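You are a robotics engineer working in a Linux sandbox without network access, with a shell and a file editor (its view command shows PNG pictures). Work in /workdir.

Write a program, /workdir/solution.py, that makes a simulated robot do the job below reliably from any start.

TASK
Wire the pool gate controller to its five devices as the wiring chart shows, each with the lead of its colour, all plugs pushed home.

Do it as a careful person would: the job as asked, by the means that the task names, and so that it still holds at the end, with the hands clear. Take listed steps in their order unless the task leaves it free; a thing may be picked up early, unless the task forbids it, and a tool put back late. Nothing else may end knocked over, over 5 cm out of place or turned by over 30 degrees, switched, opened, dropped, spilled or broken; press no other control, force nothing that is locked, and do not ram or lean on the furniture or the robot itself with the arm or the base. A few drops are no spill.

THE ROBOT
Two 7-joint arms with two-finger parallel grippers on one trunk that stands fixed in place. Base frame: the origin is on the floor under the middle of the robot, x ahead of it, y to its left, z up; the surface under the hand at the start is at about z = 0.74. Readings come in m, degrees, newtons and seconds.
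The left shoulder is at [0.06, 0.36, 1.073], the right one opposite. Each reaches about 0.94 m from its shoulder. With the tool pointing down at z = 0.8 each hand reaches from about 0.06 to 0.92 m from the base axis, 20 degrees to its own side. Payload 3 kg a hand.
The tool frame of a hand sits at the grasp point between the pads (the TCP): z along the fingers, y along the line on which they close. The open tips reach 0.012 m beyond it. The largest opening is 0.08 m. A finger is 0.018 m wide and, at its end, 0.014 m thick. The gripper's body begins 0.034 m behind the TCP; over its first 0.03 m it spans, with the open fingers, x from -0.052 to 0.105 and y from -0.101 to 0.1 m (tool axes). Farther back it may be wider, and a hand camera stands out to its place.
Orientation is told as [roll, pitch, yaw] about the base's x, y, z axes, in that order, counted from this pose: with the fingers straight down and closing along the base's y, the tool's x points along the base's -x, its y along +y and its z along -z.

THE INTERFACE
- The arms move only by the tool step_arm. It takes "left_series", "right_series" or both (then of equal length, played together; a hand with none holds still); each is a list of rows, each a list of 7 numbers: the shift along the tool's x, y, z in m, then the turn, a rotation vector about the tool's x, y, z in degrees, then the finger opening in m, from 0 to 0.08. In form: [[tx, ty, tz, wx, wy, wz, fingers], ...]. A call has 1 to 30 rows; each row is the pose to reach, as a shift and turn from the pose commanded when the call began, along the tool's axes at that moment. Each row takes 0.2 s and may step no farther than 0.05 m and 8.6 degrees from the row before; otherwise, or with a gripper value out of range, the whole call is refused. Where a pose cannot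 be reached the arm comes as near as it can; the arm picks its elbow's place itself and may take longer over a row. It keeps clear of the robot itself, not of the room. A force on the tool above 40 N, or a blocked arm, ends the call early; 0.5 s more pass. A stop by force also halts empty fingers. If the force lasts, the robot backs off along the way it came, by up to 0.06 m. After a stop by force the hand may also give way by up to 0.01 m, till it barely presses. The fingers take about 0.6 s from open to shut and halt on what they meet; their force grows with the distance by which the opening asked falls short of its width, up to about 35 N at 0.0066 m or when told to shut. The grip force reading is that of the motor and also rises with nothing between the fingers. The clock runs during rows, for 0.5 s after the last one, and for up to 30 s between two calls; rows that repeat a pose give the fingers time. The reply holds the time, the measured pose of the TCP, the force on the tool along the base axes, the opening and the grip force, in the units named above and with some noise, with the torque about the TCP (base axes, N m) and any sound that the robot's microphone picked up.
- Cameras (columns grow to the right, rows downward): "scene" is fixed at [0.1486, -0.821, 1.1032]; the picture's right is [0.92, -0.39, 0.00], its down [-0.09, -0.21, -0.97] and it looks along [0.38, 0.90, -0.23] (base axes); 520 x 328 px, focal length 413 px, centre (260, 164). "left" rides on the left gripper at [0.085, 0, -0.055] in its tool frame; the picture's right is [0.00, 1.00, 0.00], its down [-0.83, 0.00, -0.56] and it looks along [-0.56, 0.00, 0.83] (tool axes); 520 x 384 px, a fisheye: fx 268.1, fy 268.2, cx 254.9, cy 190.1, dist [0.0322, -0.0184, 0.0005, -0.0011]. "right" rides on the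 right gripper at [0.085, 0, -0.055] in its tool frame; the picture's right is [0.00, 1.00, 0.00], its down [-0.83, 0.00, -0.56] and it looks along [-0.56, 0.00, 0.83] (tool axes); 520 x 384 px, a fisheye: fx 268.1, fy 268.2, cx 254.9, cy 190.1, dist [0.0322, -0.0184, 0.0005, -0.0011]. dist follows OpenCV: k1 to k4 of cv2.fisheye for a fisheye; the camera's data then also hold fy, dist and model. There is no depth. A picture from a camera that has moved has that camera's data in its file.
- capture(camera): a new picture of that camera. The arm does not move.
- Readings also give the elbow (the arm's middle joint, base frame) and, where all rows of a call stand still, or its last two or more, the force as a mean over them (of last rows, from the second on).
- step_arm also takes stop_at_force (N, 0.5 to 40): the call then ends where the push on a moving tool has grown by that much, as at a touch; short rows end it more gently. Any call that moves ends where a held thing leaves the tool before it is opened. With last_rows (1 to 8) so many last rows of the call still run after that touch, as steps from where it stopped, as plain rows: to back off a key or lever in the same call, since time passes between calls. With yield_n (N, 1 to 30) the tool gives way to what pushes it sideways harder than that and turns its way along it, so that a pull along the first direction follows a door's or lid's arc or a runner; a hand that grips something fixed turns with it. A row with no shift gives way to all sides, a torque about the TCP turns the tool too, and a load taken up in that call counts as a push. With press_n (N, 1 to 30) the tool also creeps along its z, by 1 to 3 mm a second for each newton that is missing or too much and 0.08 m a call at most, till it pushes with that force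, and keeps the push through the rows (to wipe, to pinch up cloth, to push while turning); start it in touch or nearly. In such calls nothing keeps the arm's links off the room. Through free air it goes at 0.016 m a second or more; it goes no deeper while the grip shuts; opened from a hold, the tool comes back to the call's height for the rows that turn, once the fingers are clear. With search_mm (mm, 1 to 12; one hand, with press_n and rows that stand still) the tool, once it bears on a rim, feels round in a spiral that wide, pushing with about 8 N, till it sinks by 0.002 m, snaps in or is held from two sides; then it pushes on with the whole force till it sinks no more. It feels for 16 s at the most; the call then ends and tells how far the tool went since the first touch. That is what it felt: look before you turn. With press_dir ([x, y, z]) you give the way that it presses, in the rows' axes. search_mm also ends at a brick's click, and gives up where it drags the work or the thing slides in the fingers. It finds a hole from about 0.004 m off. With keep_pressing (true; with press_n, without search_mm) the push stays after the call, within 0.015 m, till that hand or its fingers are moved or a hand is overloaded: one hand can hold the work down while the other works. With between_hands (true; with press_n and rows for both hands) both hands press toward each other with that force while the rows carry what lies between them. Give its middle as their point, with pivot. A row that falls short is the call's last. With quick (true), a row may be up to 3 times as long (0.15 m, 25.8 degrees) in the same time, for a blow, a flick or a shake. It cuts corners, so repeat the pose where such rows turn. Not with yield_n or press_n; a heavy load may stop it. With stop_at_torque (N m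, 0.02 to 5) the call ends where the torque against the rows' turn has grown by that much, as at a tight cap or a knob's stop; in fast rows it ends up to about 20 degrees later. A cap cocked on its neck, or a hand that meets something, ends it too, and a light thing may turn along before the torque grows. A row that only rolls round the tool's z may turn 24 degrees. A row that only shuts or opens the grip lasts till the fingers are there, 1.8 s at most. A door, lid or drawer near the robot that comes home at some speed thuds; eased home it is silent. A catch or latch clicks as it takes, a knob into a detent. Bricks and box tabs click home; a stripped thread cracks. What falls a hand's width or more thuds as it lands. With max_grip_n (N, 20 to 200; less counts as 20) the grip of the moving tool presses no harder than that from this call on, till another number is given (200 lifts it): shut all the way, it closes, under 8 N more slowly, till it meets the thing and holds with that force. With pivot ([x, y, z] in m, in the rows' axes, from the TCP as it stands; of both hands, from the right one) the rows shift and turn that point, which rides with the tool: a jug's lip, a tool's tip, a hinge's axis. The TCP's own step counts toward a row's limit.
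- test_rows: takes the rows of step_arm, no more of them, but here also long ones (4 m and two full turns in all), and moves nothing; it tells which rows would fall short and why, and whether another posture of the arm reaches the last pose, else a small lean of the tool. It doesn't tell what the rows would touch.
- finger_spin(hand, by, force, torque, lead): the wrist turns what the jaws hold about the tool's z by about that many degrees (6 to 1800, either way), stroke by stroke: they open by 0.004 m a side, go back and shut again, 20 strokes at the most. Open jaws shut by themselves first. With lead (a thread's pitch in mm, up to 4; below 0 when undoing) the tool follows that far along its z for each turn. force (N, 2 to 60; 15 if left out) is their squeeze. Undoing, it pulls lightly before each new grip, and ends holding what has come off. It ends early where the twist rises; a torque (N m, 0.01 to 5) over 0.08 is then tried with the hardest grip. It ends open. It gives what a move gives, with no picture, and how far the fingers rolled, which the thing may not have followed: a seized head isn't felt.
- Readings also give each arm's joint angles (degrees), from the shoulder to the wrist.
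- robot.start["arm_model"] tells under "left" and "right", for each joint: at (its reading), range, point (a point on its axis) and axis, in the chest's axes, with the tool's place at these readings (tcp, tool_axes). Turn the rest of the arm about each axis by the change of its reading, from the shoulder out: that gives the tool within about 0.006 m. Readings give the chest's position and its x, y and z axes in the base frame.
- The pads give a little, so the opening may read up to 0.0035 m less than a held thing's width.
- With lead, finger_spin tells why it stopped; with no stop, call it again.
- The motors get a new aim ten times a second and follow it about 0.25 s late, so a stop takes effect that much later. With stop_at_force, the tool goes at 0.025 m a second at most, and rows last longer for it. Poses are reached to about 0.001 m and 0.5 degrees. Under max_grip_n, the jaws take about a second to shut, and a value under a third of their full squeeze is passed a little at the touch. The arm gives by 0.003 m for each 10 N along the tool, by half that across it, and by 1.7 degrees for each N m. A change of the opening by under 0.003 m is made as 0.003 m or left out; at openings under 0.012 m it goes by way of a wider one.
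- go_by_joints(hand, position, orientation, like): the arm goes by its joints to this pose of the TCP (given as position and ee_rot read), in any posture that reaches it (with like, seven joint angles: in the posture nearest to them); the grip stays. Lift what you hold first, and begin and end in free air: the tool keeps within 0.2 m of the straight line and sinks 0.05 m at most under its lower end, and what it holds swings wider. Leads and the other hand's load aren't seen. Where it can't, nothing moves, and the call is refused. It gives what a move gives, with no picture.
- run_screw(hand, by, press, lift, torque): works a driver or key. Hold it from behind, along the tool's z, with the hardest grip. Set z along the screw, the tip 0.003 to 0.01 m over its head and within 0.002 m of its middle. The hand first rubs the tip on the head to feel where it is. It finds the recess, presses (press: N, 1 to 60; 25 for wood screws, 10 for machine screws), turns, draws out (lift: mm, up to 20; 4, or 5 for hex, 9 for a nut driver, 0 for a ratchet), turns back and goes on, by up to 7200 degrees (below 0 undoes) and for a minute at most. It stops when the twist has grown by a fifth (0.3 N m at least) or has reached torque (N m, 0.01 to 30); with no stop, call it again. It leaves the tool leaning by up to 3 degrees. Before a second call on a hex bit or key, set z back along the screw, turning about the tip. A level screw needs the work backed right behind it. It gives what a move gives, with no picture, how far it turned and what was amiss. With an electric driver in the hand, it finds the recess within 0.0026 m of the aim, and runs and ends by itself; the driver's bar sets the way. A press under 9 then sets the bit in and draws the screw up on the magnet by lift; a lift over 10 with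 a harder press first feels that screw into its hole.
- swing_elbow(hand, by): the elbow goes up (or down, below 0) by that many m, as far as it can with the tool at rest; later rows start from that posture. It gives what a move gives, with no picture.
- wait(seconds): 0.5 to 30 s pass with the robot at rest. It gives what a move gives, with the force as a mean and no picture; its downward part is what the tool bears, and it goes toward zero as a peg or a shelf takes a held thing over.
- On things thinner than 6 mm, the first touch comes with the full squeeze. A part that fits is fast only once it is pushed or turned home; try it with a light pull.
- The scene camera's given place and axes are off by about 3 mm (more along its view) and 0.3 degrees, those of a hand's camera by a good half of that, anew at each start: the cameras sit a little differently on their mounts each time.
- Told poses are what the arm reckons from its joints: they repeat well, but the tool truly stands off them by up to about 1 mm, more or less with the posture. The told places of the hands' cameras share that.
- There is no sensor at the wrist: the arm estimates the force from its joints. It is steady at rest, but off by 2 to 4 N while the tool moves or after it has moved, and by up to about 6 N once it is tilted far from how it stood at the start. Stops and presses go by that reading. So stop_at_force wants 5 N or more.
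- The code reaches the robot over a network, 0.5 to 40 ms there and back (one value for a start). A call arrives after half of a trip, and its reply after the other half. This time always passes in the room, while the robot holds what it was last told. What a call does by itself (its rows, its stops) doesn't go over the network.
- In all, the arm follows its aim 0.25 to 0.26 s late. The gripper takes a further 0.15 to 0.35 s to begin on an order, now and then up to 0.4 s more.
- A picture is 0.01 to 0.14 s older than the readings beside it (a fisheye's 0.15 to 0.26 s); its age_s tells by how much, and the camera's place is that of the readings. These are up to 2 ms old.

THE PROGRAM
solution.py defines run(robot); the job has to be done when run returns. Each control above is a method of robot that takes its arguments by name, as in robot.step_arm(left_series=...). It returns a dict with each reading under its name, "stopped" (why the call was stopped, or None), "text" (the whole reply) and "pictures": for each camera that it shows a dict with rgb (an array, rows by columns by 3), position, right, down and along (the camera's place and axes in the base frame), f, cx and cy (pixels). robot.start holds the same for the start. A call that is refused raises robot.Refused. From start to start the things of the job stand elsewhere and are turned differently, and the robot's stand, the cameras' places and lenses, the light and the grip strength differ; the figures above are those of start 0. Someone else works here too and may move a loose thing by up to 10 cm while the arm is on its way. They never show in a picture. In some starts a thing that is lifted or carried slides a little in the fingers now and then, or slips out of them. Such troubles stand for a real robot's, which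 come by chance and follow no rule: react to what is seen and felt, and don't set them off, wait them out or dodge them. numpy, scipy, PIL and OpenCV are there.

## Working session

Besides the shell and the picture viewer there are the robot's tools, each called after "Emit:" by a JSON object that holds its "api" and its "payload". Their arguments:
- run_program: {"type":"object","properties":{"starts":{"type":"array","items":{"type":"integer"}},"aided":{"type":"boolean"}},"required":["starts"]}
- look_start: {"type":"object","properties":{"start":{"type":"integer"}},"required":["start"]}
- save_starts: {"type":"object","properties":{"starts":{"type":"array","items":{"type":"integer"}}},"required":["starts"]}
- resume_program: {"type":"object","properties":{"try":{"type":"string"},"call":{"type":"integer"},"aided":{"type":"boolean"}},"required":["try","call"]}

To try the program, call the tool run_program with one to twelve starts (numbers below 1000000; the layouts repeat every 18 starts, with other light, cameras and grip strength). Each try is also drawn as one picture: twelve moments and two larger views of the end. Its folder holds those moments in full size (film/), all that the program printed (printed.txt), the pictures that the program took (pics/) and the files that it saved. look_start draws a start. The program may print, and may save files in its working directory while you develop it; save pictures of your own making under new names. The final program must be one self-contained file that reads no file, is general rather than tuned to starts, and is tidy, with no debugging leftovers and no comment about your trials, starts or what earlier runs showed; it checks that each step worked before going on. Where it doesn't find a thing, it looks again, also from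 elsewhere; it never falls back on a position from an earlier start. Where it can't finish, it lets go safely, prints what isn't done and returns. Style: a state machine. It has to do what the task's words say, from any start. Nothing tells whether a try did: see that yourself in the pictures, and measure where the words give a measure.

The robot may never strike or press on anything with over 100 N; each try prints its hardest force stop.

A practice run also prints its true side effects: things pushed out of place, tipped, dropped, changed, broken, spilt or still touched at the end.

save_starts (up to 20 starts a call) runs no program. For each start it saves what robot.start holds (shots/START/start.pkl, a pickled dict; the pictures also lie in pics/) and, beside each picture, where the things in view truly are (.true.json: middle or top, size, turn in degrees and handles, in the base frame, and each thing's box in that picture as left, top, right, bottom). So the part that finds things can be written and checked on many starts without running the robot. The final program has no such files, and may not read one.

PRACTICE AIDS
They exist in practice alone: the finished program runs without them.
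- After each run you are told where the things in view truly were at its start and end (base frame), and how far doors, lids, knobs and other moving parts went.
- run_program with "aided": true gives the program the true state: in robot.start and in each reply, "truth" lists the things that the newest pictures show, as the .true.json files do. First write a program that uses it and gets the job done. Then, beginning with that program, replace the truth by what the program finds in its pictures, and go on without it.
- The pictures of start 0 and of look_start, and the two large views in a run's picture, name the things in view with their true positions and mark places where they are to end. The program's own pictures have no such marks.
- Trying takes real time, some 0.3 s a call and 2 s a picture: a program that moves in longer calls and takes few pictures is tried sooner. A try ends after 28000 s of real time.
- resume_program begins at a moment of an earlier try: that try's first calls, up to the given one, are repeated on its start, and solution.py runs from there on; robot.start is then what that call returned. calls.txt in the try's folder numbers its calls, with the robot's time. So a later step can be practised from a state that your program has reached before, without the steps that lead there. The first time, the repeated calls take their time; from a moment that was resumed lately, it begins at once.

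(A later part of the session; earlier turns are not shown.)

```bash
cd /workdir; cat src/d_sight.py
```

```text
# ------------------------------------------------------------ seeing leads

# Hue and usual saturation of each lead, with the table taken as neutral.
TINTS = {"red": (31.0, 1.2), "orange": (49.0, 0.95), "yellow": (76.0, 0.75),
         "green": (165.0, 0.55), "blue": (-117.0, 0.75)}
TABLE_EDGE = -0.27
BODY_HALF = np.array([0.0135, 0.0075, 0.0075])
BOOT_END = -0.023
CABLE_RADIUS = 0.0022


def corners(low, high):
    return np.array(list(itertools.product(*zip(low, high))))


BODY_POINTS = np.vstack([corners(-half, half) for half in BODY_HALF - 0.002 * (1 - np.eye(3))])
BOOT_POINTS = np.vstack([corners([x, -r, -r], [x, r, r]) for x, r in ((-0.012, 0.0045), (BOOT_END - 0.004, 0.003))])


def tip_points(colour):
    width, height, length = TIPS[CHART[colour][2]]
    return corners([BODY_HALF[0], -width / 2, -height / 2], [BODY_HALF[0] + length, width / 2, height / 2])


class Picture:
    """A view with the leads' colours picked out."""

    def __init__(self, view):
        self.view, self.free = view, view.free()
        ground = view.on_level(None, 0.0)
        table = self.free & (ground[..., 0] < 0) & (ground[..., 0] > TABLE_EDGE) & (np.abs(ground[..., 1]) < 0.55)
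        white = np.median(view.rgb[table if table.sum() > 3000 else self.free], axis=0)
        red, green, blue = np.moveaxis((view.rgb / np.maximum(white, 1)).astype(np.float32), -1, 0)
        self.tint = np.dstack([red - green, (red + green) / 2 - blue])
        smooth = cv2.GaussianBlur(np.dstack([self.tint, (red + green + blue) / 3]), (0, 0), 0.6)
        hue = np.degrees(np.arctan2(smooth[..., 1], smooth[..., 0]))
        saturation = np.hypot(smooth[..., 0], smooth[..., 1]) / (smooth[..., 2] + 0.05)
        off = np.array([np.abs(wrap(hue - own)) for own, _ in TINTS.values()])
        self.cover = {colour: ((off.argmin(0) == k) & (off[k] < 25)) * np.clip(saturation / usual * 3 - 0.6, 0, 1)
                      for k, (colour, (_, usual)) in enumerate(TINTS.items())}

    def strength(self, colour):
        """How much of a colour each pixel holds; it mixes linearly at edges."""
        return self.tint @ heading(TINTS[colour][0])[:2].astype(np.float32)


def read_pixels(image, pixels):
    return ndimage.map_coordinates(image, np.moveaxis(pixels, -1, 0)[::-1], output=float, order=1)


class Plug:
    """A plug's place (the middle of its body) and axes (x towards the tip)."""

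    def __init__(self, colour, place, axes):
        self.colour, self.place, self.axes = colour, np.array(place, float), axes
        self.yaw = np.degrees(np.arctan2(axes[1, 0], axes[0, 0]))
        self.cable, self.socket = None, None

    def points(self, own):
        return np.asarray(own) @ self.axes.T + self.place

    def changed(self, change):
        """The plug shifted (in mm) and turned, both in its own axes."""
        return Plug(self.colour, self.points(change[:3] / 1000), self.axes @ turn_by(change[3:]))


def outline_edges(picture, plug, reach):
    """Where a picture shows the edge of a plug's body near its expected outline.

    Returns points of the body, their outward normals and the pixels found
    for them, and the number of points that were looked for.
    """
    view = picture.view
    pixels = view.project(plug.points(BODY_POINTS))
    ring = cv2.convexHull(pixels.astype(np.float32), returnPoints=False)[:, 0]
    own, normals = [], []
    for a, b in zip(ring, np.roll(ring, -1)):
        edge = pixels[b] - pixels[a]
        count = int(np.linalg.norm(edge) / 1.5)
        own += [BODY_POINTS[a] + (BODY_POINTS[b] - BODY_POINTS[a]) * (k + 0.5) / count for k in range(count)]
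        normals += [np.array([edge[1], -edge[0]]) / max(np.linalg.norm(edge), 1e-9)] * count
    own, normals = np.reshape(own, (-1, 3)), np.reshape(normals, (-1, 2))
    at = view.project(plug.points(own))
    wanted = read_pixels(picture.free, at) > 0.5
    for part in (BOOT_POINTS, tip_points(plug.colour)):
        shape = cv2.convexHull(view.project(plug.points(part)).astype(np.float32))
        wanted &= np.array([cv2.pointPolygonTest(shape, tuple(p), True) < -1 for p in at], bool)
    own, normals, at = own[wanted], normals[wanted], at[wanted]

    span = max(reach * view.focal[0] / np.linalg.norm(plug.place - view.place), 1.5) + 2
    steps = np.arange(-span, span + 0.01, 0.5)
    lines = at[:, None] + steps[:, None] * normals[:, None]
    level, cover = read_pixels(picture.strength(plug.colour), lines), read_pixels(picture.cover[plug.colour], lines)
    each = np.arange(len(at))
    best = np.argmax((level[:, :-8] - level[:, 8:]) * (cover[:, :-8] > 0.5) * (cover[:, 8:] < 0.5)
                     + 0.5 * (level[:, 3:-5] - level[:, 5:-3]), axis=1)
    window = level[each[:, None], best[:, None] + np.arange(9)]
    fall = window[:, 0] - window[:, -1]
    inside = np.clip((window - window[:, -1:]) / np.maximum(fall, 1e-6)[:, None], 0, 1).sum(1)
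    offset = steps[best] + 0.5 * (inside - 0.5)
    found = (cover[each, best] > 0.5) & (cover[each, best + 8] < 0.5) & (fall > 0.04)
    return own[found], normals[found], (at + offset[:, None] * normals)[found], len(at)


def fit_plug(pictures, guess, spread, reaches=(0.005, 0.002, 0.001)):
    """Fit a plug's outline to pictures, keeping within about `spread` of the guess.

    Returns the plug and the share of its outline that the pictures bear out.
    """
    def misses(change):
        plug = guess.changed(change * spread)
        return np.concatenate([((picture.view.project(plug.points(own)) - found) * normals).sum(1)
                               for picture, (own, normals, found, _) in zip(pictures, edges)])

    change = np.zeros(6)
    for reach in reaches:
        edges = [outline_edges(picture, guess.changed(change * spread), reach) for picture in pictures]
        change = least_squares(lambda c: np.r_[misses(c) / 0.8, c], change, loss="soft_l1", f_scale=0.8, max_nfev=8).x
    return guess.changed(change * spread), (np.abs(misses(change)) < 1).sum() / max(sum(e[3] for e in edges), 20)


def shows_colour(picture, plug):
    """Whether a picture has a plug's colour where the top of its body would be."""
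    top = plug.points(grid_of(np.linspace(-0.011, 0.011, 9), np.linspace(-0.005, 0.005, 5), BODY_HALF[2]))
    return picture.view.sample(picture.cover[plug.colour], top).mean() > 0.4


class Plan:
    """The leads as seen from above, put together from several pictures."""

    PITCH = 0.002
    X, Y = np.arange(TABLE_EDGE, 0.06, PITCH), np.arange(-0.66, 0.66, PITCH)

    def __init__(self, pictures, seated):
        self.pictures, self.boxes = pictures, fixed_boxes(seated)
        self.cables, self.bodies = self._layer(CABLE_RADIUS), self._layer(BODY_HALF[2])

    def _layer(self, z):
        grid = grid_of(self.X, self.Y, z)
        open_table = np.min([box_distance(grid, *box) for box in self.boxes], axis=0) > 0.001
        sums, total = dict.fromkeys(TINTS, 0.0), 1e-9
        for picture in self.pictures:
            view = picture.view
            sight = grid - view.place
            weight = (view.sample(picture.free, grid) > 0.99) * open_table / (sight ** 2).sum(-1) ** 3
            for box in self.boxes:
                behind = grid[..., 0] > box[0][0] - 0.01
                weight[behind] *= ray_box(view.place, sight[behind], *box) > 1
            total = total + weight
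            for colour in TINTS:
                sums[colour] = sums[colour] + weight * view.sample(picture.cover[colour], grid)
        self.seen = total > 1
        return {colour: (sums[colour] / total).astype(np.float32) for colour in TINTS}

    def read(self, layer, points):
        cells = (np.asarray(points)[..., :2] - [self.X[0], self.Y[0]]) / self.PITCH
        return read_pixels(layer, cells[..., ::-1])

    def witnesses(self, place, count=2):
        """The nearest pictures that show a place."""
        showing = [picture for picture in self.pictures if read_pixels(
            picture.free, picture.view.project(place + corners(-BODY_HALF, BODY_HALF))).mean() > 0.7]
        return sorted(showing, key=lambda picture: np.linalg.norm(picture.view.place - place))[:count]

    def find_plugs(self, colour):
        """Plugs of a colour that lie on the table, the surest first."""
        left, grid, found = self.bodies[colour].copy(), grid_of(self.X, self.Y, BODY_HALF[2]), []
        for _ in range(4):
            thick = cv2.GaussianBlur(left, (0, 0), 0.005 / self.PITCH)
            if thick.max() < 0.55:
                break
            plug = self._lay_plug(colour, grid[np.unravel_index(np.argmax(thick), thick.shape)])
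            pictures = self.witnesses(plug.place)
            if pictures:
                plug, support = fit_plug(pictures, plug, np.array([4, 4, 0.3, 0.5, 0.5, 8]))
                if support > 0.4:
                    found.append((support, plug))
            left[box_distance((grid - plug.place) @ plug.axes, [BOOT_END, 0, 0], BODY_HALF * [1, 0, 0]) < 0.015] = 0
        return [plug for _, plug in sorted(found, key=lambda pair: -pair[0])]

    def _lay_plug(self, colour, near):
        """The best way to lay a plug's shape over a thick patch of its colour."""
        body = grid_of(np.linspace(-0.011, 0.011, 7), [-0.005, 0.0, 0.005], 0.0).reshape(-1, 3)
        boot = grid_of(np.linspace(-0.03, -0.016, 5), 0.0, 0.0)
        beside = grid_of(np.linspace(-0.011, 0.011, 7), [-0.013, 0.013], 0.0).reshape(-1, 3)
        ahead = grid_of([0.019, 0.023, 0.028], [-0.003, 0.003], 0.0).reshape(-1, 3)
        yaws = np.arange(-180, 180, 6)
        places = near + grid_of(np.arange(-4, 5) * 0.002, np.arange(-4, 5) * 0.002, 0.0).reshape(-1, 3)
        score = sum(weight * self.read(self.bodies[colour], places[:, None, None]
                                       + part @ turn("z", yaws[:, None]).swapaxes(1, 2)).mean(-1)
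                    for weight, part in ((1.5, body), (0.6, boot), (-0.6, beside), (-0.6, ahead)))
        k, j = np.unravel_index(np.argmax(score), score.shape)
        return Plug(colour, places[k], turn("z", yaws[j]))

    def trace_cable(self, plug, length=0.3, step=0.006):
        """Points along a plug's cable, as far as it can be followed on the table."""
        layer = cv2.GaussianBlur(self.cables[plug.colour], (0, 0), 0.8)
        bends = np.arange(-30, 31, 10)
        ways = [(0.0, plug.yaw + 180, [plug.points([BOOT_END, 0, 0]) * [1, 1, 0] + CABLE_RADIUS * UP])]
        for _ in range(int(length / step)):
            options = [(score - (bend / 40) ** 2, yaw + bend, way + [way[-1] + step * heading(yaw + bend)])
                       for score, yaw, way in ways for bend in bends]
            gains = self.read(layer, [way[-1] for _, _, way in options])
            ways = sorted(((s + g, yaw, way) for (s, yaw, way), g in zip(options, gains)), key=lambda w: -w[0])[:25]
        way = np.array(ways[0][2])
        lost = ndimage.maximum_filter1d(self.read(layer, way), 9, origin=-4) < 0.25
        return way[:max(np.argmax(lost), 1)] if lost.any() else way


# Rows of points along the edges between the body's facets that show from above.
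FACET_EDGES = np.array([np.linspace([x, side * y, z], [x + 10, side * y, z], 7) for side in (1, -1)
                        for y, z in ((5.25, 7.5), (7.5, 5.25)) for x in (-10.5, 0.5)]
                       + [np.linspace([x, -4.5, z], [x, 4.5, z], 7)
                          for x, z in ((11.25, 7.5), (13.5, 5.25))]) / 1000


def fit_facets(picture, guess, spread):
    """Fit a plug that is seen from close above by the edges of its facets.

    `spread` tells how far it may be from the guess, as in Plug.changed.
    Returns None if the picture shows no such plug.
    """
    view, steps, each = picture.view, np.arange(-300, 301) / 10, np.arange(len(FACET_EDGES))
    image = cv2.GaussianBlur(view.rgb.astype(np.float32), (0, 0), 0.6) / max(view.rgb.mean(), 1)

    def middles(change):
        return view.project(guess.changed(change * spread).points(FACET_EDGES)).mean(1)

    change = np.zeros(6)
    for reach in (2.5, 0.6, 0.0):
        pixels = view.project(guess.changed(change * spread).points(FACET_EDGES))
        normals = (pixels[:, -1] - pixels[:, 0])[:, ::-1] * [1, -1]
        normals /= np.linalg.norm(normals, axis=1, keepdims=True)
        lines = (pixels[:, None] + steps[:, None, None] * normals[:, None, None]).astype(np.float32)
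        profiles = np.array([cv2.remap(image, line, None, cv2.INTER_CUBIC).mean(1) for line in lines])
        strength = np.linalg.norm(np.roll(profiles, 5, 1) - np.roll(profiles, -5, 1), axis=-1)
        slopes = np.array([((middles(change + step) - middles(change)) * normals).sum(1) for step in np.eye(6)])
        counts = [41, 21, 7, 1, 5, 3]
        trials = reach * np.array(list(itertools.product(*(np.linspace(-1, 1, n) * (n > 1) for n in counts))))
        cells = np.clip(np.round((trials @ slopes - steps[0]) * 10).astype(int), 20, len(steps) - 21)
        best = np.argmax(np.sqrt(strength[each, cells] + 0.01).sum(1) - 0.02 * ((change + trials) ** 2).sum(1))
        near = np.argmax(strength[each[:, None], cells[best][:, None] + np.arange(-12, 13)], axis=1)
        peaks = cells[best] + near - 12
        weights = np.clip(strength[each, peaks] / 0.1, 0, 1) * (near % 24 > 0)
        found = pixels.mean(1) + steps[peaks, None] * normals
        change = least_squares(lambda c: np.r_[((middles(c) - found) * normals).sum(1) * weights / 0.25, c],
                               change + trials[best], loss="soft_l1").x
    plug = guess.changed(change * spread)
    return plug if shows_colour(picture, plug) and weights.mean() > 0.4 else None


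def tip_is_level(picture, plug):
    """Whether a flat tip shows its wide side to a camera above it."""
    width, height, length = TIPS["flat"]
    across = np.arange(-45, 46) * 0.0002

    def edge_strength(wide, high):
        face = plug.points(grid_of(BODY_HALF[0] + length * np.linspace(0.25, 0.8, 8), across, high / 2))
        slope = np.abs(np.gradient(picture.view.sample(picture.view.grey(), face).mean(0)))
        shifts = np.arange(-3, 4) * 0.0002
        return np.sqrt(np.interp(shifts - wide / 2, across, slope) * np.interp(shifts + wide / 2, across, slope)).max()

    return edge_strength(width, height) > 0.7 * edge_strength(height, width)
```

```bash
cd /workdir; cat src/e_plan.py
```

```text
# --------------------------------------------------------- choosing a hold

WORK_LEAN = 35.0
WORK_FACING = camera_ahead(WORK_LEAN, 0)
GRIP_BACK = 0.008
SHORT_REACH = 0.085
LEAD_SPAN = 0.46
LAY_RISE = 0.035
HOVER = 0.07
CARRY_X, CARRY_HEIGHT = -0.115, 0.095


def block(low, high):
    """Points that fill a box given in mm."""
    return grid_of(*(np.linspace(a, b, (b - a) // 13 + 2) for a, b in zip(low, high))).reshape(-1, 3) / 1000


# The hand in the tool's axes: body, motor, camera and wrist, and one finger from its pad outwards.
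HAND_POINTS = np.vstack([block((-21, -101, -100), (21, 101, -34)), block((-52, -16, -85), (-21, 16, -46)),
                         block((21, -16, -85), (105, 16, -62)), block((78, -16, -85), (105, 16, -49))]
                        + [[radius * heading(yaw) - back * UP for yaw in range(0, 360, 15)]
                           for back, radius in ((0.11, 0.09), (0.15, 0.09), (0.2, 0.07), (0.26, 0.07))])
FINGER_POINTS = np.array([[x, y * thickness, z] for x in (-9, 0, 9) for y in (0, 0.5, 1) for z, thickness in
                          ((12, 14), (4, 14), (-4, 15), (-12, 18), (-23, 23), (-34, 26))]) / 1000


@functools.lru_cache(maxsize=None)
def finger_points(opening):
    finger = FINGER_POINTS + [0.0, opening / 2, 0.0]
    return np.vstack([finger, finger * [1, -1, 1]])


def tcp_height(lean, gap):
    """Height of the TCP at which the fingertips are `gap` over the table."""
    return gap + 0.012 * np.cos(np.radians(lean)) + 0.009 * np.sin(np.radians(lean))


class Relief:
    """Heights of the fixed things and the seated plugs, widened by a margin."""

    PITCH = 0.002
    X, Y = np.arange(-0.1, 0.08, PITCH), np.arange(-0.46, 0.46, PITCH)

    def __init__(self, seated, margin=0.005):
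        self.height = np.zeros((len(self.X), len(self.Y)))
        for low, high in fixed_boxes(seated):
            inside = np.outer((self.X > low[0] - margin) & (self.X < high[0] + margin),
                              (self.Y > low[1] - margin) & (self.Y < high[1] + margin))
            self.height = np.maximum(self.height, inside * (high[2] + margin))

    def admits(self, place, facing, opening):
        """Whether the hand can come straight down to a pose."""
        points = np.vstack([HAND_POINTS, finger_points(opening)]) @ facing.T + place
        cells = np.round((points[:, :2] - [self.X[0], self.Y[0]]) / self.PITCH).astype(int)
        return (points[:, 2] > self.height[tuple(np.clip(cells, 0, np.subtract(self.height.shape, 1)).T)]).all()


class Hold:
    """A way to take a lead, `reach` behind the middle of a plug's body.

    The jaws come down turned by `skew` from the lead, which lines up with
    them as they shut; with a skew near 180 the plug points back under the hand.
    """

    def __init__(self, plug, point, along, reach, skew, lean, gap, opening, cost):
        self.plug, self.reach, self.lean, self.gap, self.opening, self.cost = plug, reach, lean, gap, opening, cost
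        self.yaw, self.backwards = round(wrap(along + skew)), abs(skew) > 90
        self.place, self.facing = np.r_[point[:2], tcp_height(lean, gap)], camera_ahead(lean, self.yaw)
        self.on_body = reach < BODY_HALF[0]
        self.arm, self.to_socket = None, False

    def onward(self):
        """Poses to which the arm has to get from this hold."""
        carried = np.array([CARRY_X, self.place[1], CARRY_HEIGHT]), WORK_FACING
        return [(self.place + HOVER * UP, self.facing)] + [carried] * self.to_socket

    def laying(self, place, yaw):
        """The hand's pose when the plug it holds lies at a place."""
        return (np.r_[(place - self.reach * heading(yaw))[:2], self.place[2]],
                camera_ahead(self.lean, yaw + 180 * self.backwards))


def opening_for(width, span, skew, play):
    """Opening that passes a thing lying askew between jaws which come down `span` along it."""
    slant = np.radians(min(abs(skew), abs(180 - abs(skew))))
    return round(width / np.cos(slant) + span * np.tan(slant) + 2 * play, 3)


def body_holds(plug, reaches, leans, ways):
    return [Hold(plug, plug.points([-reach, 0, 0]), plug.yaw, reach, way + skew, lean, gap,
                 opening_for(0.015, 0.024, skew, play), abs(skew) / 40 + way / 400 + abs(lean - WORK_LEAN) / 100
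                 + 30 * gap + 30 * (0.0065 - play) + 15 * abs(reach - GRIP_BACK))
            for reach, lean, way, skew, gap, play in itertools.product(
                reaches, leans, ways, (0, -8, 8, -16, 16), (0.0015, 0.006), (0.0065, 0.0035))]


def working_holds(plug):
    """Holds from which a plug can be pushed into its socket."""
    holds = body_holds(plug, [GRIP_BACK], [WORK_LEAN], [0])
    for hold in holds:
        hold.to_socket = True
    return holds


def moving_holds(plug):
    """Holds, on the body or the cable, by which a plug can be brought elsewhere."""
    holds = body_holds(plug, [GRIP_BACK, -0.004], [WORK_LEAN, 15.0], [0, 180])
    run = -BOOT_END + np.r_[0, np.cumsum(np.linalg.norm(np.diff(plug.cable, axis=0), axis=1))]
    for k in range(2, len(plug.cable) - 2, 2):
        towards = plug.cable[k - 2] - plug.cable[k + 2]
        along = np.degrees(np.arctan2(towards[1], towards[0]))
        cost = 0.2 + 4 * run[k] + 0.8 * (run[k] > SHORT_REACH)
        holds += [Hold(plug, plug.cable[k], along, run[k], way + skew, lean, 0.0008,
                       opening_for(0.0045, 0.008, skew, 0.005), cost + abs(skew) / 150 + way / 300)
                  for lean, way, skew in itertools.product((WORK_LEAN, 42.0), (0, 180), (0, -20, 20, -40, 40, -55, 55))]
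    return holds


class Scene:
    """The loose plugs that some pictures show, and the ways to take and lay them."""

    def __init__(self, pictures, seated):
        self.plan, self.relief, self.plugs = Plan(pictures, seated), Relief(seated), []
        self.seated, self.missing = set(seated), []
        for colour, (port, device, _) in CHART.items():
            sockets = [name for name in (device, port) if name not in seated]
            plugs = self.plan.find_plugs(colour)[:len(sockets)] if sockets else []
            plugs.sort(key=lambda plug: -plug.place[1] * SOCKETS[device][0])
            if len(plugs) < len(sockets):
                self.missing.append(colour)
                sockets.sort(key=lambda name: sum(abs(SOCKETS[name][0] - plug.place[1]) for plug in plugs))
            for plug, socket in zip(plugs, sockets):
                plug.socket, plug.cable = socket, self.plan.trace_cable(plug)
            self.plugs += plugs
        self.any_cable = np.max(list(self.plan.cables.values()), axis=0)
        self.foreign = {colour: np.max([layer for other, layer in self.plan.cables.items() if other != colour], axis=0)
                        for colour in TINTS}

    def _present(self, layer, place, yaw, along, across):
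        """How surely, from 0 to 1, a layer shows something in a patch."""
        points = place + np.array([[x, y, 0.0] for x in along for y in across]) @ np.array(
            [heading(yaw), heading(yaw + 90), UP])
        return np.clip(2.5 * self.plan.read(layer, points).max() - 0.5, 0, 1)

    def burden(self, plug):
        """Cost of the cables that lie over or under a plug."""
        present = functools.partial(self._present, self.foreign[plug.colour], plug.place, plug.yaw)
        length = np.arange(-0.022, 0.026, 0.003)
        return (1.5 * present(length, [-0.002, 0.002])
                + 0.7 * min(present(length, [-0.0095, -0.012]), present(length, [0.0095, 0.012])))

    def clutter(self, hold):
        """Cost of what the fingers would land on or catch."""
        plug, half = hold.plug, hold.opening / 2
        present = functools.partial(self._present, place=hold.place, yaw=hold.yaw, along=(-0.003, 0.0015, 0.006))
        beneath = np.outer([-1, 1], half + np.linspace(0.0, 0.015, 6)).ravel()
        cables = max(present(self.foreign[plug.colour] if hold.on_body else self.any_cable, across=beneath),
                     present(self.foreign[plug.colour], across=np.linspace(-half, half, 9)))
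        cost = cables * (0.25 if hold.gap > 0.005 else 2.0)
        if not hold.on_body:
            cost += 3 * (1 - present(self.plan.cables[plug.colour], across=[-0.002, 0.0, 0.002]))
        fingers = np.vstack([finger_points(hold.opening), finger_points(0.0)]) @ hold.facing.T + hold.place
        for other in self.plugs:
            if np.linalg.norm(other.place - hold.place) < 0.09 and not (other is plug and hold.on_body):
                own = (fingers - other.place) @ other.axes
                if min(box_distance(own, -BODY_HALF, BODY_HALF).min(),
                       box_distance(own, [-0.027, -0.004, -0.01], [0.026, 0.004, 0.004]).min()) < 0.0025:
                    cost += 4.0
        return cost

    def best_hold(self, holds, arms, extra=lambda hold: 0.0):
        """The cheapest of the holds that one of the arms can take, or None."""
        holds, best = sorted(holds, key=lambda hold: hold.cost), None
        for hold in holds:
            if best and hold.cost >= best.cost:
                break
            if not self.relief.admits(hold.place, hold.facing, hold.opening):
                continue
            hold.cost += self.clutter(hold) + extra(hold)
            if hold.reach >= SHORT_REACH:
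                hold.cost += 3 * np.clip(1 - self.draw_end(hold)[1] / 0.04, 0, 1)
            if not best or hold.cost < best.cost:
                hold.arm = able_arm(arms, hold.place, hold.facing, hold.onward())
                best = hold if hold.arm else best
        return best

    def slack_to(self, plug, places, reach):
        """Cable to spare if the lead is held at these places, `reach` behind a plug."""
        anchors = [socket_place(name) for name in self.seated if SOCKETS[name][1] == plug.colour]
        return LEAD_SPAN - reach - sum(np.linalg.norm(places - anchor, axis=-1) for anchor in anchors)

    def draw_end(self, hold):
        """Where to pull a cable that is held far from its plug, and how much that frees the plug."""
        start = hold.plug.place
        ends = grid_of(np.arange(-0.215, -0.1, 0.02), hold.place[1] + np.arange(-0.18, 0.19, 0.02),
                       hold.place[2] + LAY_RISE).reshape(-1, 3)
        pulled = np.maximum(np.linalg.norm(ends - start, axis=1) - hold.reach, 0)
        landing = start[0] + (ends[:, 0] - start[0]) * pulled / (pulled + hold.reach)
        gains = (max(start[0], -0.13) - np.maximum(landing, -0.13) + 0.5 * np.minimum(pulled, 0.06)
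                 - 0.12 * np.linalg.norm(ends - hold.place, axis=1)
                 + np.minimum(self.slack_to(hold.plug, ends, hold.reach), 0) * 3)
        return ends[np.argmax(gains)], gains.max()

    def lay_route(self, hold, arms):
        """Poses that take the held plug to a free spot where one of the arms can take it, or None."""
        plug, arm, crowded = hold.plug, hold.arm, Relief(SOCKETS, 0.012)
        others = np.reshape([other.place for other in self.plugs if other.socket != plug.socket], (-1, 3))
        anchor = plug.cable[-1] if len(plug.cable) > 20 else plug.place - 0.2 * heading(plug.yaw)
        out = np.r_[min(arm.place[0], -0.11), arm.place[1:]], arm.facing
        span, spots = np.linalg.norm(arm.place - anchor), []
        for x, y, yaw in itertools.product(np.arange(-0.11, -0.225, -0.015), np.arange(-0.48, 0.49, 0.02),
                                           range(-100, 101, 20)):
            place = np.array([x, y, BODY_HALF[2]])
            rear, held = place - (hold.reach + 0.04) * heading(yaw), place - hold.reach * heading(yaw)
            travel = np.linalg.norm(held - arm.place)
            if travel > 0.24 or rear[0] < -0.245 or self.slack_to(plug, rear, hold.reach + 0.02) < 0:
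                continue
            trail = np.linspace(rear, anchor, 12)
            lead = np.degrees(np.arctan2(*(rear - anchor)[1::-1]))
            spots.append((3 * np.clip(1 - np.linalg.norm(others - place, axis=1) / 0.06, 0, 1).sum()
                          + 0.5 * np.clip(1 - np.linalg.norm(others[:, None] - trail, axis=2).min(1) / 0.03, 0, 1).sum()
                          + 0.5 * self._present(self.foreign[plug.colour], place, yaw,
                                                np.arange(-0.025, 0.026, 0.005), [-0.01, -0.005, 0, 0.005, 0.01])
                          + 0.7 * (wrap(yaw - lead) / 90) ** 2 + 4 * travel + 3 * max(0.0, -0.19 - rear[0])
                          + 3 * abs(np.linalg.norm(held - anchor) - span), place, yaw))
        spare, joints = None, np.array(arm.read("joint angles"))
        for _, place, yaw in sorted(spots, key=lambda spot: spot[0]):
            end = hold.laying(place, yaw)
            route = [out, (end[0] + LAY_RISE * UP, end[1]), end]
            spin = turn_between(out[1], end[1])
            if (np.linalg.norm(spin) > 110 or not self.relief.admits(*end, hold.opening) or not all(
                    self.relief.admits(out[0] + share * (route[1][0] - out[0]), turn_by(share * spin) @ out[1], 0.015)
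                    for share in (0.25, 0.5, 0.75))):
                continue
            ready = working_holds(Plug(plug.colour, place, turn("z", yaw)))[0]
            good = crowded.admits(ready.place, ready.facing, ready.opening) and able_arm(
                arms, ready.place, ready.facing, ready.onward())
            if (good or not spare) and arm.reaches(*end) and arm.follow(route, joints) is not None:
                if good:
                    return route
                spare = route
        return spare


def able_arm(arms, place, facing, onward=()):
    """The arm that reaches a pose and can go on from it; the one on that side if both do."""
    return next((arm for arm in sorted(arms, key=lambda arm: -arm.side * place[1])
                 if arm.reaches(place, facing, onward)), None)


def is_free(plug, relief, arms):
    """Whether the fixed things let one of the arms take a plug by a working hold."""
    return any(relief.admits(hold.place, hold.facing, hold.opening)
               and able_arm(arms, hold.place, hold.facing, hold.onward()) for hold in working_holds(plug)[::4])
```

```bash
cd /workdir; cat src/f_job.py
```

```text
# ----------------------------------------------------------------- the job

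AHEAD = np.array([1.0, 0.0, 0.0])
PARK = 0.35
FREE_HEIGHT = 0.19
GAPS = {"left": 0.152, "right": -0.152}
RAKE_LEAN = 42.0
MEETING_HEIGHT = 0.18
MOST_ACTIONS = 45

# Device ends go before their controller ends, and inner leads before those that will lie over them.
ORDER = ("exit button", "gate strike", "STRIKE", "network box", "NETWORK",
         "EXIT", "card reader", "READER", "power supply", "POWER")

# Sideways and upward shifts, in mm, that free a tip which binds in its socket.
EASINGS = ((0.0, -1.2), (0.0, -2.8), (1.5, -1.5), (-1.5, -1.5), (0.0, 0.8))


def require(done, what):
    if not done:
        raise Trouble(what)


def tip_length(colour):
    return TIPS[CHART[colour][2]][2]


def apart(*colours):
    """Whether two leads belong to stretches of the panel that do not overlap."""
    one, other = sorted(sorted(SOCKETS[name][0] for name in CHART[colour][:2]) for colour in colours)
    return one[1] < other[0]


def seated_plug(name, out=0.0):
    """The plug as it stands in a socket, or `out` short of home."""
    return Plug(SOCKETS[name][1], socket_place(name) - (BODY_HALF[0] + out) * AHEAD, np.eye(3))


def working_place(plug, rise=0.009):
    return plug.points([-GRIP_BACK, 0.0, rise])


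def plug_in_jaws(colour):
    """A plug in the tool's axes, as a working hold has it."""
    return Plug(colour, -working_place(Plug(colour, np.zeros(3), np.eye(3))) @ WORK_FACING, WORK_FACING.T)


class Job:
    """The state machine.  Each state does one step, checks it and returns the next state."""

    def __init__(self, robot):
        self.robot = robot
        self.arms = {hand: Arm(robot, hand) for hand in HANDS}
        self.arm = self.arms["left"]
        self.seated, self.tries, self.failed = {}, collections.Counter(), []
        self.servers, self.pictures, self.scene = {}, [], None
        self.hold, self.purpose, self.socket, self.held = None, None, None, None
        self.actions, self.pushes, self.reseats, self.turns = 0, 0, 0, 0

    def run(self):
        state = self.locate
        while state:
            try:
                state = self.step(state)
            except (Trouble, self.robot.Refused) as trouble:
                print(f"{state.__name__}: {trouble}")
                state = self.finish if state == self.recover or not self.servers else self.recover

    def step(self, state):
        return state()

    def other(self):
        return self.arms["right" if self.arm.hand == "left" else "left"]

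    # -- looking

    def locate(self):
        """Find the panel, then measure it and the cameras' mounts from close by."""
        for x, y, lean in ((0.42, 0.26, 8), (0.38, 0.18, 14), (0.42, 0.34, 2)):
            for arm in self.arms.values():
                arm.glide((np.array([x, y * arm.side, 1.07]), camera_behind(lean, 0)))
            panel, score = find_panel([arm.look() for arm in self.arms.values()])
            if score > 0.4:
                break
        require(score > 0.4, "the pictures do not show the panel")
        for arm in self.arms.values():
            arm.settle(arm.mount, panel)
            arm.swing(*outlook(PARK * arm.side))
        views = []
        for further in (0.0, 0.03):
            for arm in self.arms.values():
                for eye, facing in (([-0.19, 0.05, 0.22], camera_behind(0, 0)),
                                    ([-0.14, 0.17, 0.25], camera_ahead(34, 70 * arm.side)),
                                    ([-0.19, 0.30, 0.22], camera_behind(0, 0))):
                    arm.swing(*camera_at((np.array(eye) + [0.0, further, 0.0]) * [1, arm.side, 1], facing))
                    views.append(arm.look())
                arm.swing(*outlook(PARK * arm.side))
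            panel, mounts, sightings = calibrate(views, panel, 0.0003)
            if sightings >= 14:
                break
        require(sightings >= 8, "the pictures do not show the sockets")
        for arm in self.arms.values():
            arm.settle(mounts[arm.hand], panel)
        for name in SOCKETS:
            self.servers[name] = [arm for arm in self.arms.values() if all(
                arm.reaches(working_place(seated_plug(name, out)), WORK_FACING) for out in (-0.01, 0.06))]
        return self.survey

    def survey(self):
        """Look over the table; where a plug is not seen, look again from lower down."""
        if self.actions > MOST_ACTIONS:
            return self.finish
        if any("pop" in arm.heard for arm in self.arms.values()) or len(self.seated) == len(SOCKETS):
            return self.inspect
        self.pictures = self.look_from(self.other(), [PARK]) + self.look_from(self.arm, [0.0, PARK])
        self.scene = Scene(self.pictures, self.seated)
        if self.scene.missing:
            for arm in self.arms.values():
                self.pictures += self.look_from(arm, [0.12, 0.26, 0.48], 0.22)
            self.scene = Scene(self.pictures, self.seated)
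        return self.choose

    def look_from(self, arm, places, height=0.27):
        pictures = []
        self.rise(arm)
        for y in places:
            arm.swing(*outlook(y * arm.side, height))
            pictures.append(Picture(arm.look()))
        if places[-1] != PARK:
            arm.swing(*outlook(PARK * arm.side))
        return pictures

    def gap_at(self, name):
        """Look down on a socket: how far its plug is from home, or None if it has none."""
        self.arm = able_arm(self.servers[name], working_place(seated_plug(name)), WORK_FACING) or self.servers[name][0]
        readings = []
        for aside in (0.0, 0.025, -0.025):
            self.approach(working_place(seated_plug(name, 0.055)) + [0.0, aside, 0.04], WORK_FACING, 0.05)
            picture = Picture(self.arm.look())
            plug, support = fit_plug([picture], seated_plug(name, 0.002), np.array([5, 1, 0.1, 0.1, 0.3, 2]),
                                     (0.008, 0.003, 0.001))
            if shows_colour(picture, plug):
                readings.append((support, -plug.points(BODY_HALF * AHEAD)[0]))
                if support > 0.5:
                    break
        return max(readings)[1] if readings else None

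    def inspect(self):
        """See that every plug which was pushed home still is."""
        for name in sorted(self.seated, key=lambda name: -SOCKETS[name][0]):
            gap = self.gap_at(name)
            if gap is None or gap > self.seated[name] + 0.0008:
                del self.seated[name]
                if gap is not None:
                    self.socket, self.reseats = name, 0
                    return self.reseat
        for arm in self.arms.values():
            arm.heard.clear()
        return self.finish if len(self.seated) == len(SOCKETS) else self.survey

    # -- choosing

    def choose(self):
        """First bring out the plugs that lie too near the panel, then plug in the easiest."""
        self.actions += 1
        scene, options = self.scene, []
        stuck = [plug for plug in scene.plugs if not is_free(plug, scene.relief, self.servers[plug.socket])]
        for plug in scene.plugs:
            wait = 0.0 if plug in stuck else self.order_cost(plug) + 6.0 * bool(stuck)
            hold = None if plug in stuck else self.best_hold(scene, plug, "plug in", self.servers[plug.socket])
            if hold:
                options.append((wait + hold.cost + scene.burden(plug) + 3.0 * self.bars(plug, stuck), "plug in", hold))
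            if (not hold or hold.cost + scene.burden(plug) > 1.0
                    or not is_free(plug, Relief(SOCKETS), self.servers[plug.socket])):
                hold = self.best_hold(scene, plug, "move", self.arms.values())
                if hold:
                    options.append((wait + hold.cost + 1.2 * (not stuck) + 2 * (plug.place[0] + 0.25), "move", hold))
        options = [(cost + 0.6 * self.tries[purpose, hold.plug.socket], purpose, hold) for cost, purpose, hold in options]
        for hand, y in GAPS.items():
            if any(plug.place[1] * y > 0 for plug in stuck) and all(
                    abs(SOCKETS[name][0] - y) > 0.115 for name in self.seated):
                in_mouth = any(np.linalg.norm(plug.place - [-0.01, y, 0.0]) < 0.04 for plug in scene.plugs)
                options.append((2.4 + 0.8 * self.tries["rake", hand] + 1.5 * in_mouth, "rake", hand))
        if not options:
            return self.finish
        _, self.purpose, choice = min(options, key=lambda option: option[0])
        if self.purpose == "rake":
            self.arm = self.arms[choice]
            return self.rake
        self.hold, self.arm, self.socket = choice, choice.arm, choice.plug.socket
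        self.tries[self.purpose, self.socket] += 1
        return self.take

    def order_cost(self, plug):
        """Cost of taking a plug before its turn."""
        before = [SOCKETS[name][1] for name in ORDER[:ORDER.index(plug.socket)] if name not in self.seated]
        return (0.1 * len(before) + 2.5 * (plug.colour in before)
                + 2.5 * any(apart(plug.colour, colour) for colour in before))

    def bars(self, plug, stuck):
        """Whether a plug, once in its socket, would keep the hand from another."""
        after = Relief([*self.seated, plug.socket])
        return any(not is_free(other, after, self.servers[other.socket]) for other in self.scene.plugs
                   if other is not plug and other not in stuck)

    def best_hold(self, scene, plug, purpose, arms, near=None):
        def failed_before(hold):
            return sum(np.linalg.norm(hold.place - place) < 0.012 and abs(wrap(hold.yaw - yaw)) < 12
                       for place, yaw in self.failed)

        holds = working_holds(plug) if purpose == "plug in" else moving_holds(plug)
        if near:
            holds = [hold for hold in holds
                     if np.linalg.norm(hold.place - near.place) < 0.04 and abs(wrap(hold.yaw - near.yaw)) < 45]
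        return scene.best_hold(holds, arms, failed_before)

    # -- moving about

    def rise(self, arm):
        """Bring a hand up over the housings and away from the board."""
        if arm.place[2] < FREE_HEIGHT - 0.06:
            top = np.r_[min(arm.place[0], -0.09), arm.place[1], FREE_HEIGHT]
            arm.glide((np.r_[arm.place[:2], max(arm.place[2], 0.09)], arm.facing), (top, arm.facing), opening=0.06)

    def make_room(self, *poses):
        """Park the other hand clear of the poses that this one is to take."""
        other = self.other()
        furthest = max(other.side * (place - back * facing[:, 2])[1] for place, facing in poses for back in (0.0, 0.25))
        place, facing = outlook(other.side * max(PARK, furthest + 0.28))
        if other.side * (place - other.place)[1] > 0.01 or other.place[2] < place[2] - 0.02:
            self.rise(other)
            other.swing(place, facing)

    def approach(self, place, facing, opening, joints=None):
        """Come to a pose, from above unless the hand already faces that way at that height."""
        arm = self.arm
        self.make_room((place, facing))
        if np.linalg.norm(turn_between(arm.facing, facing)) > 5 or abs(arm.place[2] - place[2]) > 0.01:
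            self.rise(arm)
            joints = arm.posture(place, facing) if joints is None else joints
            for x, z in ((min(place[0], -0.09), FREE_HEIGHT), (-0.12, FREE_HEIGHT), (min(place[0], -0.12), 0.14)):
                over = np.array([x, place[1], z]), facing
                if arm.follow([over], joints) is not None:
                    break
            require(arm.swing(*over, arm.follow([over], joints)), "no way over the place")
        require(arm.glide((place, facing), opening=opening), "no way down to the place")

    # -- freeing plugs

    def rake(self):
        """Reach behind the leads in a gap between the housings and draw them out."""
        arm, facing = self.arm, camera_ahead(RAKE_LEAN, 0)
        depth = min(0.085 + 0.035 * self.tries["rake", arm.hand], 0.19)
        self.tries["rake", arm.hand] += 1
        inside = np.array([-0.001, GAPS[arm.hand], tcp_height(RAKE_LEAN, 0.001)])
        mouth = inside + 0.003 * UP
        self.approach(mouth - 0.1 * facing[:, 2], facing, 0.0)
        require(arm.glide((mouth - 0.025 * facing[:, 2], facing), hold=2), "no way into the gap")
        arm.glide((mouth, facing), (inside, facing), stride=0.005, stop_at_force=8)
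        arm.glide((np.r_[-0.02, inside[1], arm.place[2]], facing), (inside - depth * AHEAD, facing), stride=0.015)
        arm.shift([0.004, 0.0, 0.03])
        return self.survey

    def take(self):
        """Look at the plug from above, then close the jaws on it or on its cable."""
        arm, planned = self.arm, self.hold
        self.failed.append((planned.place, planned.yaw))
        self.make_room((planned.place, planned.facing), (socket_place(self.socket), WORK_FACING))
        self.approach(planned.place + HOVER * UP, planned.facing, 0.06,
                      arm.posture(planned.place, planned.facing, planned.onward()))
        close, plug = Picture(arm.look()), planned.plug
        self.scene = Scene([close] + self.pictures, self.seated)
        if planned.reach < SHORT_REACH:
            plug, support = fit_plug([close], plug, np.array([4, 4, 0.3, 0.5, 0.5, 8]), (0.008, 0.003, 0.001))
            require(support > 0.3 and shows_colour(close, plug), "the plug is not where it was")
        plug.socket, plug.cable = self.socket, self.scene.plan.trace_cable(plug)
        self.scene.plugs = [plug] + [other for other in self.scene.plugs if other.colour != plug.colour
                                     or np.linalg.norm(other.place - plug.place) > 0.02]
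        self.failed.pop()
        hold = self.best_hold(self.scene, plug, self.purpose, [arm], planned)
        self.failed.append((hold.place, hold.yaw) if hold else (planned.place, planned.yaw))
        require(hold, "no hold on the plug")
        self.hold = hold
        require(arm.glide((hold.place + HOVER * UP, hold.facing), (hold.place + 0.02 * UP, hold.facing),
                          opening=hold.opening, hold=2), "no way down to the plug")
        arm.glide((hold.place, hold.facing), stride=0.005, stop_at_force=9)
        require(arm.place[2] < hold.place[2] + 0.004, "a finger came down on something")
        width = arm.grip(0.0)
        require(width > (0.008 if hold.on_body else 0.001), "the jaws closed on nothing")
        self.failed.pop()
        if self.purpose == "plug in" and abs(width - 0.0142) < 0.0015:
            return self.carry
        require(arm.shift(LAY_RISE * UP, stride=0.015), "the lead did not come up")
        return self.lay if hold.reach < SHORT_REACH else self.draw

    def draw(self):
        """Pull a cable, held far from its plug, so that the plug comes away from the panel."""
        arm, (end, _) = self.arm, self.scene.draw_end(self.hold)
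        self.make_room((end, arm.facing))
        arm.glide((np.r_[min(arm.place[0], -0.1), arm.place[1:]], arm.facing), (end, arm.facing), stride=0.02)
        return self.put_down

    def lay(self):
        """Bring the held plug to a free spot on the table."""
        route = self.scene.lay_route(self.hold, self.servers[self.socket])
        require(route, "no free spot for the plug")
        self.make_room(*route)
        require(self.arm.glide(*route[:-1], stride=0.025), "the lead did not come along")
        return self.put_down

    def put_down(self):
        arm = self.arm
        arm.glide((np.r_[arm.place[:2], self.hold.place[2] + 0.002], arm.facing), stride=0.005, stop_at_force=8)
        arm.grip(0.026 if self.hold.on_body else 0.016)
        arm.shift(0.05 * UP, stride=0.02)
        return self.survey

    # -- plugging in

    def carry(self):
        """Lift the plug and turn it to the panel."""
        arm, hold = self.arm, self.hold
        lying = Plug(hold.plug.colour, np.r_[(hold.place + GRIP_BACK * heading(hold.yaw))[:2], BODY_HALF[2]],
                     turn("z", hold.yaw))
        self.note_held(lying)
        y, start = SOCKETS[self.socket][0], hold.place[1]
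        way = [(np.array([min(hold.place[0], CARRY_X), start, CARRY_HEIGHT]), hold.facing),
               (np.array([CARRY_X, start + np.clip(y - start, -0.08, 0.08), CARRY_HEIGHT]), WORK_FACING)]
        require(arm.glide((np.r_[hold.place[:2], CARRY_HEIGHT], hold.facing), stride=0.02), "the plug did not come up")
        require(arm.glide(*way, stride=0.03), "the plug did not come along")
        self.pushes, self.reseats, self.turns = 0, 0, 0
        return self.stretch

    def stretch(self):
        """Draw the lead's loose end up to its port, lest it wind round a lead that lies beyond."""
        arm, colour = self.arm, self.held.colour
        port, y = CHART[colour][0], SOCKETS[self.socket][0]
        side = np.sign(y - PORTS[port])
        beyond = any((PORTS[port] - plug.place[1]) * side > 0.03 for plug in self.scene.plugs if plug.socket == port)
        if beyond and any(apart(colour, SOCKETS[name][1]) for name in self.seated):
            ends = [np.array([CARRY_X, PORTS[port] + side * far, high])
                    for far, high in ((0.45, 0.2), (0.42, 0.24), (0.39, 0.24), (0.35, 0.24))]
            end = next((end for end in ends if arm.reaches(end, WORK_FACING)), arm.place)
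            arm.glide((np.array([CARRY_X, y, CARRY_HEIGHT]), WORK_FACING), (end, WORK_FACING), stride=0.02)
        before = np.array([CARRY_X, y, CARRY_HEIGHT])
        require(arm.glide((before, WORK_FACING), stride=0.03), "the plug did not come along")
        return self.aim

    def tool_pose(self, out):
        """Pose of the hand that has the held plug's body `out` from the face, in line with its socket."""
        facing = self.held.axes.T
        return seated_plug(self.socket, out).place - facing @ self.held.place, facing

    def in_hand(self):
        """The held plug, where the hand now has it."""
        return Plug(self.held.colour, self.arm.place + self.arm.facing @ self.held.place,
                    self.arm.facing @ self.held.axes)

    def note_held(self, plug):
        arm = self.arm
        self.held = Plug(plug.colour, (plug.place - arm.place) @ arm.facing, arm.facing.T @ plug.axes)

    def aim(self):
        """See how the plug sits in the jaws."""
        arm, colour = self.arm, self.held.colour
        require(arm.glide(self.tool_pose(tip_length(colour) + 0.02), stride=0.02), "no way to the socket")
        picture = Picture(arm.look())
        require(arm.read("grip_width") > 0.008, "the plug has slipped out")
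        guess = self.in_hand()
        plug = fit_facets(picture, guess, np.array([4, 1, 2.5, 0.01, 0.5, 1]))
        if plug is None:
            return self.withdraw
        # Height is the least sure measure in a view from above: it counts only where the plug has clearly slid.
        if np.linalg.norm(plug.place - guess.place) < 0.005 and not self.pushes:
            plug.place[2] = guess.place[2]
        self.note_held(plug)
        if CHART[colour][2] == "flat" and not tip_is_level(picture, plug):
            return self.turn_over
        return self.push

    def push(self):
        """Feel for the socket and press."""
        arm, length = self.arm, tip_length(self.held.colour)
        arm.heard.discard("snap")
        arm.glide(self.tool_pose(length + 0.012), self.tool_pose(length + 0.003), stride=0.005, stop_at_force=10)
        arm.press(AHEAD, 20, search_mm=6)
        return self.ease

    def ease(self):
        """Press on from slightly different places until the plug snaps home."""
        arm = self.arm
        self.pushes += 1
        tip = self.held.points([BODY_HALF[0] + 0.005, 0.0, 0.0])
        mouth, facing = arm.place + arm.facing @ tip, self.held.axes.T
        for aside, up in EASINGS:
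            if "snap" in arm.heard:
                return self.release
            place = np.r_[(arm.place + arm.facing @ tip)[0], mouth[1:] + np.array([aside, up]) / 1000] - facing @ tip
            arm.press(AHEAD, 26, (place, facing))
        if "snap" in arm.heard or self.tool_pose(0.0025)[0][0] < arm.place[0]:
            return self.release
        arm.shift(-0.025 * AHEAD, stride=0.005)
        if arm.read("grip_width") < 0.008:
            return self.release
        return self.aim if self.pushes < 2 else self.withdraw

    def release(self):
        """Let go, and see that the plug stays home."""
        arm, name = self.arm, self.socket
        arm.grip(0.026)
        arm.glide((arm.place + [-0.012, 0.0, 0.03], arm.facing),
                  (working_place(seated_plug(name, 0.055)) + 0.04 * UP, WORK_FACING), stride=0.02)
        gap = self.gap_at(name)
        if gap is None:
            return self.survey
        if gap > 0.0022 and self.reseats < 2:
            return self.reseat
        self.seated[name] = gap
        return self.survey

    def reseat(self):
        """Take a plug that stands in its socket and press it again."""
        name = self.socket
        self.reseats += 1
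        self.actions += 1
        gap = self.gap_at(name)
        if gap is None:
            return self.survey
        arm, plug = self.arm, seated_plug(name, gap)
        arm.glide((working_place(plug) + [-0.012, 0.0, 0.03], WORK_FACING), opening=0.026, hold=2)
        arm.glide((working_place(plug), WORK_FACING), stride=0.005, stop_at_force=9)
        require(arm.grip(0.0) > 0.008, "the jaws closed on nothing")
        self.note_held(plug)
        plug.socket, plug.cable = name, []
        self.hold, self.pushes = working_holds(plug)[0], 0
        self.hold.arm = arm
        arm.heard.discard("snap")
        return self.ease

    def withdraw(self):
        """Back away from the socket, to lay the plug down and take it afresh."""
        arm = self.arm
        arm.glide((np.r_[-0.08, arm.place[1:]], arm.facing), (np.array([CARRY_X, arm.place[1], 0.06]), WORK_FACING))
        return self.lay

    def meeting(self):
        """Poses in which this hand can offer the held tip and the other take it, with the other's joint angles."""
        arm, helper = self.arm, self.other()
        tip = self.held.points([BODY_HALF[0] + tip_length(self.held.colour) + 0.001, 0.0, 0.0])
        for y, yaw in itertools.product(sorted(np.arange(-0.24, 0.25, 0.06), key=lambda y: abs(y - arm.place[1] / 3)),
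                                        (-60 * arm.side, -45 * arm.side)):
            offer = np.array([-0.19, y, MEETING_HEIGHT]), camera_ahead(WORK_LEAN, yaw)
            take = offer[0] + offer[1] @ tip, camera_ahead(90, yaw + 180)
            if (self.scene.slack_to(self.held, offer[0] - 0.04 * heading(yaw), 0.04) > 0
                    and arm.reaches(*offer, [(np.array([CARRY_X, y, CARRY_HEIGHT]), WORK_FACING)])):
                ready = take[0] + 0.1 * heading(yaw), take[1]
                joints = helper.posture(*ready, [take, (take[0], take[1] @ turn("z", 90 * helper.side))])
                if joints is not None:
                    return offer, ready, take, joints
        return None

    def turn_over(self):
        """A flat tip stands on edge: the other hand takes it and gives it a quarter turn between the open jaws."""
        arm, helper, meeting = self.arm, self.other(), self.meeting()
        self.turns += 1
        if meeting is None or self.turns > 2:
            return self.withdraw
        offer, ready, take, joints = meeting
        self.make_room(offer)
        way = [(np.array([CARRY_X, y, CARRY_HEIGHT]), WORK_FACING) for y in (arm.place[1], offer[0][1])]
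        require(arm.glide(*way, offer, stride=0.03), "the plug did not come along")
        require(helper.swing(*ready, joints) and helper.glide(opening=0.034, hold=2)
                and helper.glide(take, stride=0.015), "no way to the plug's tip")
        if 0.005 < helper.grip(0.0) < 0.011:
            arm.grip(0.036)
            helper.glide((take[0], take[1] @ turn("z", 90 * helper.side)))
            arm.grip(0.0)
            self.held = plug_in_jaws(self.held.colour)
        helper.grip(0.034)
        helper.glide((ready[0], helper.facing), stride=0.02)
        helper.swing(*outlook(PARK * helper.side))
        self.make_room(*way)
        require(arm.read("grip_width") > 0.008 and arm.glide(*way[::-1], stride=0.03), "the plug did not come along")
        return self.aim

    # -- ending

    def recover(self):
        """Set down whatever is held, let go and start again from a survey."""
        arm = self.arm
        self.actions += 1
        if arm.opening == 0 and arm.read("grip_width") > 0.001 and arm.place[2] > 0.03:
            arm.glide((np.r_[min(arm.place[0], -0.125), arm.place[1:]], arm.facing))
            arm.glide((np.r_[arm.place[:2], 0.024], arm.facing), stride=0.005, stop_at_force=8)
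        arm.grip(max(arm.opening, min(0.08, arm.read("grip_width") + 0.012)))
        arm.shift(0.04 * UP)
        return self.survey

    def finish(self):
        """Take the hands clear and say how far the job got."""
        for arm in self.arms.values() if self.servers else ():
            self.rise(arm)
            arm.swing(*outlook(PARK * arm.side))
        undone = [f"{colour} lead at {name}" for name, (_, colour) in SOCKETS.items() if name not in self.seated]
        print("Not plugged in: " + ", ".join(undone) if undone else "All ten plugs are home.")


def run(robot):
    Job(robot).run()
```

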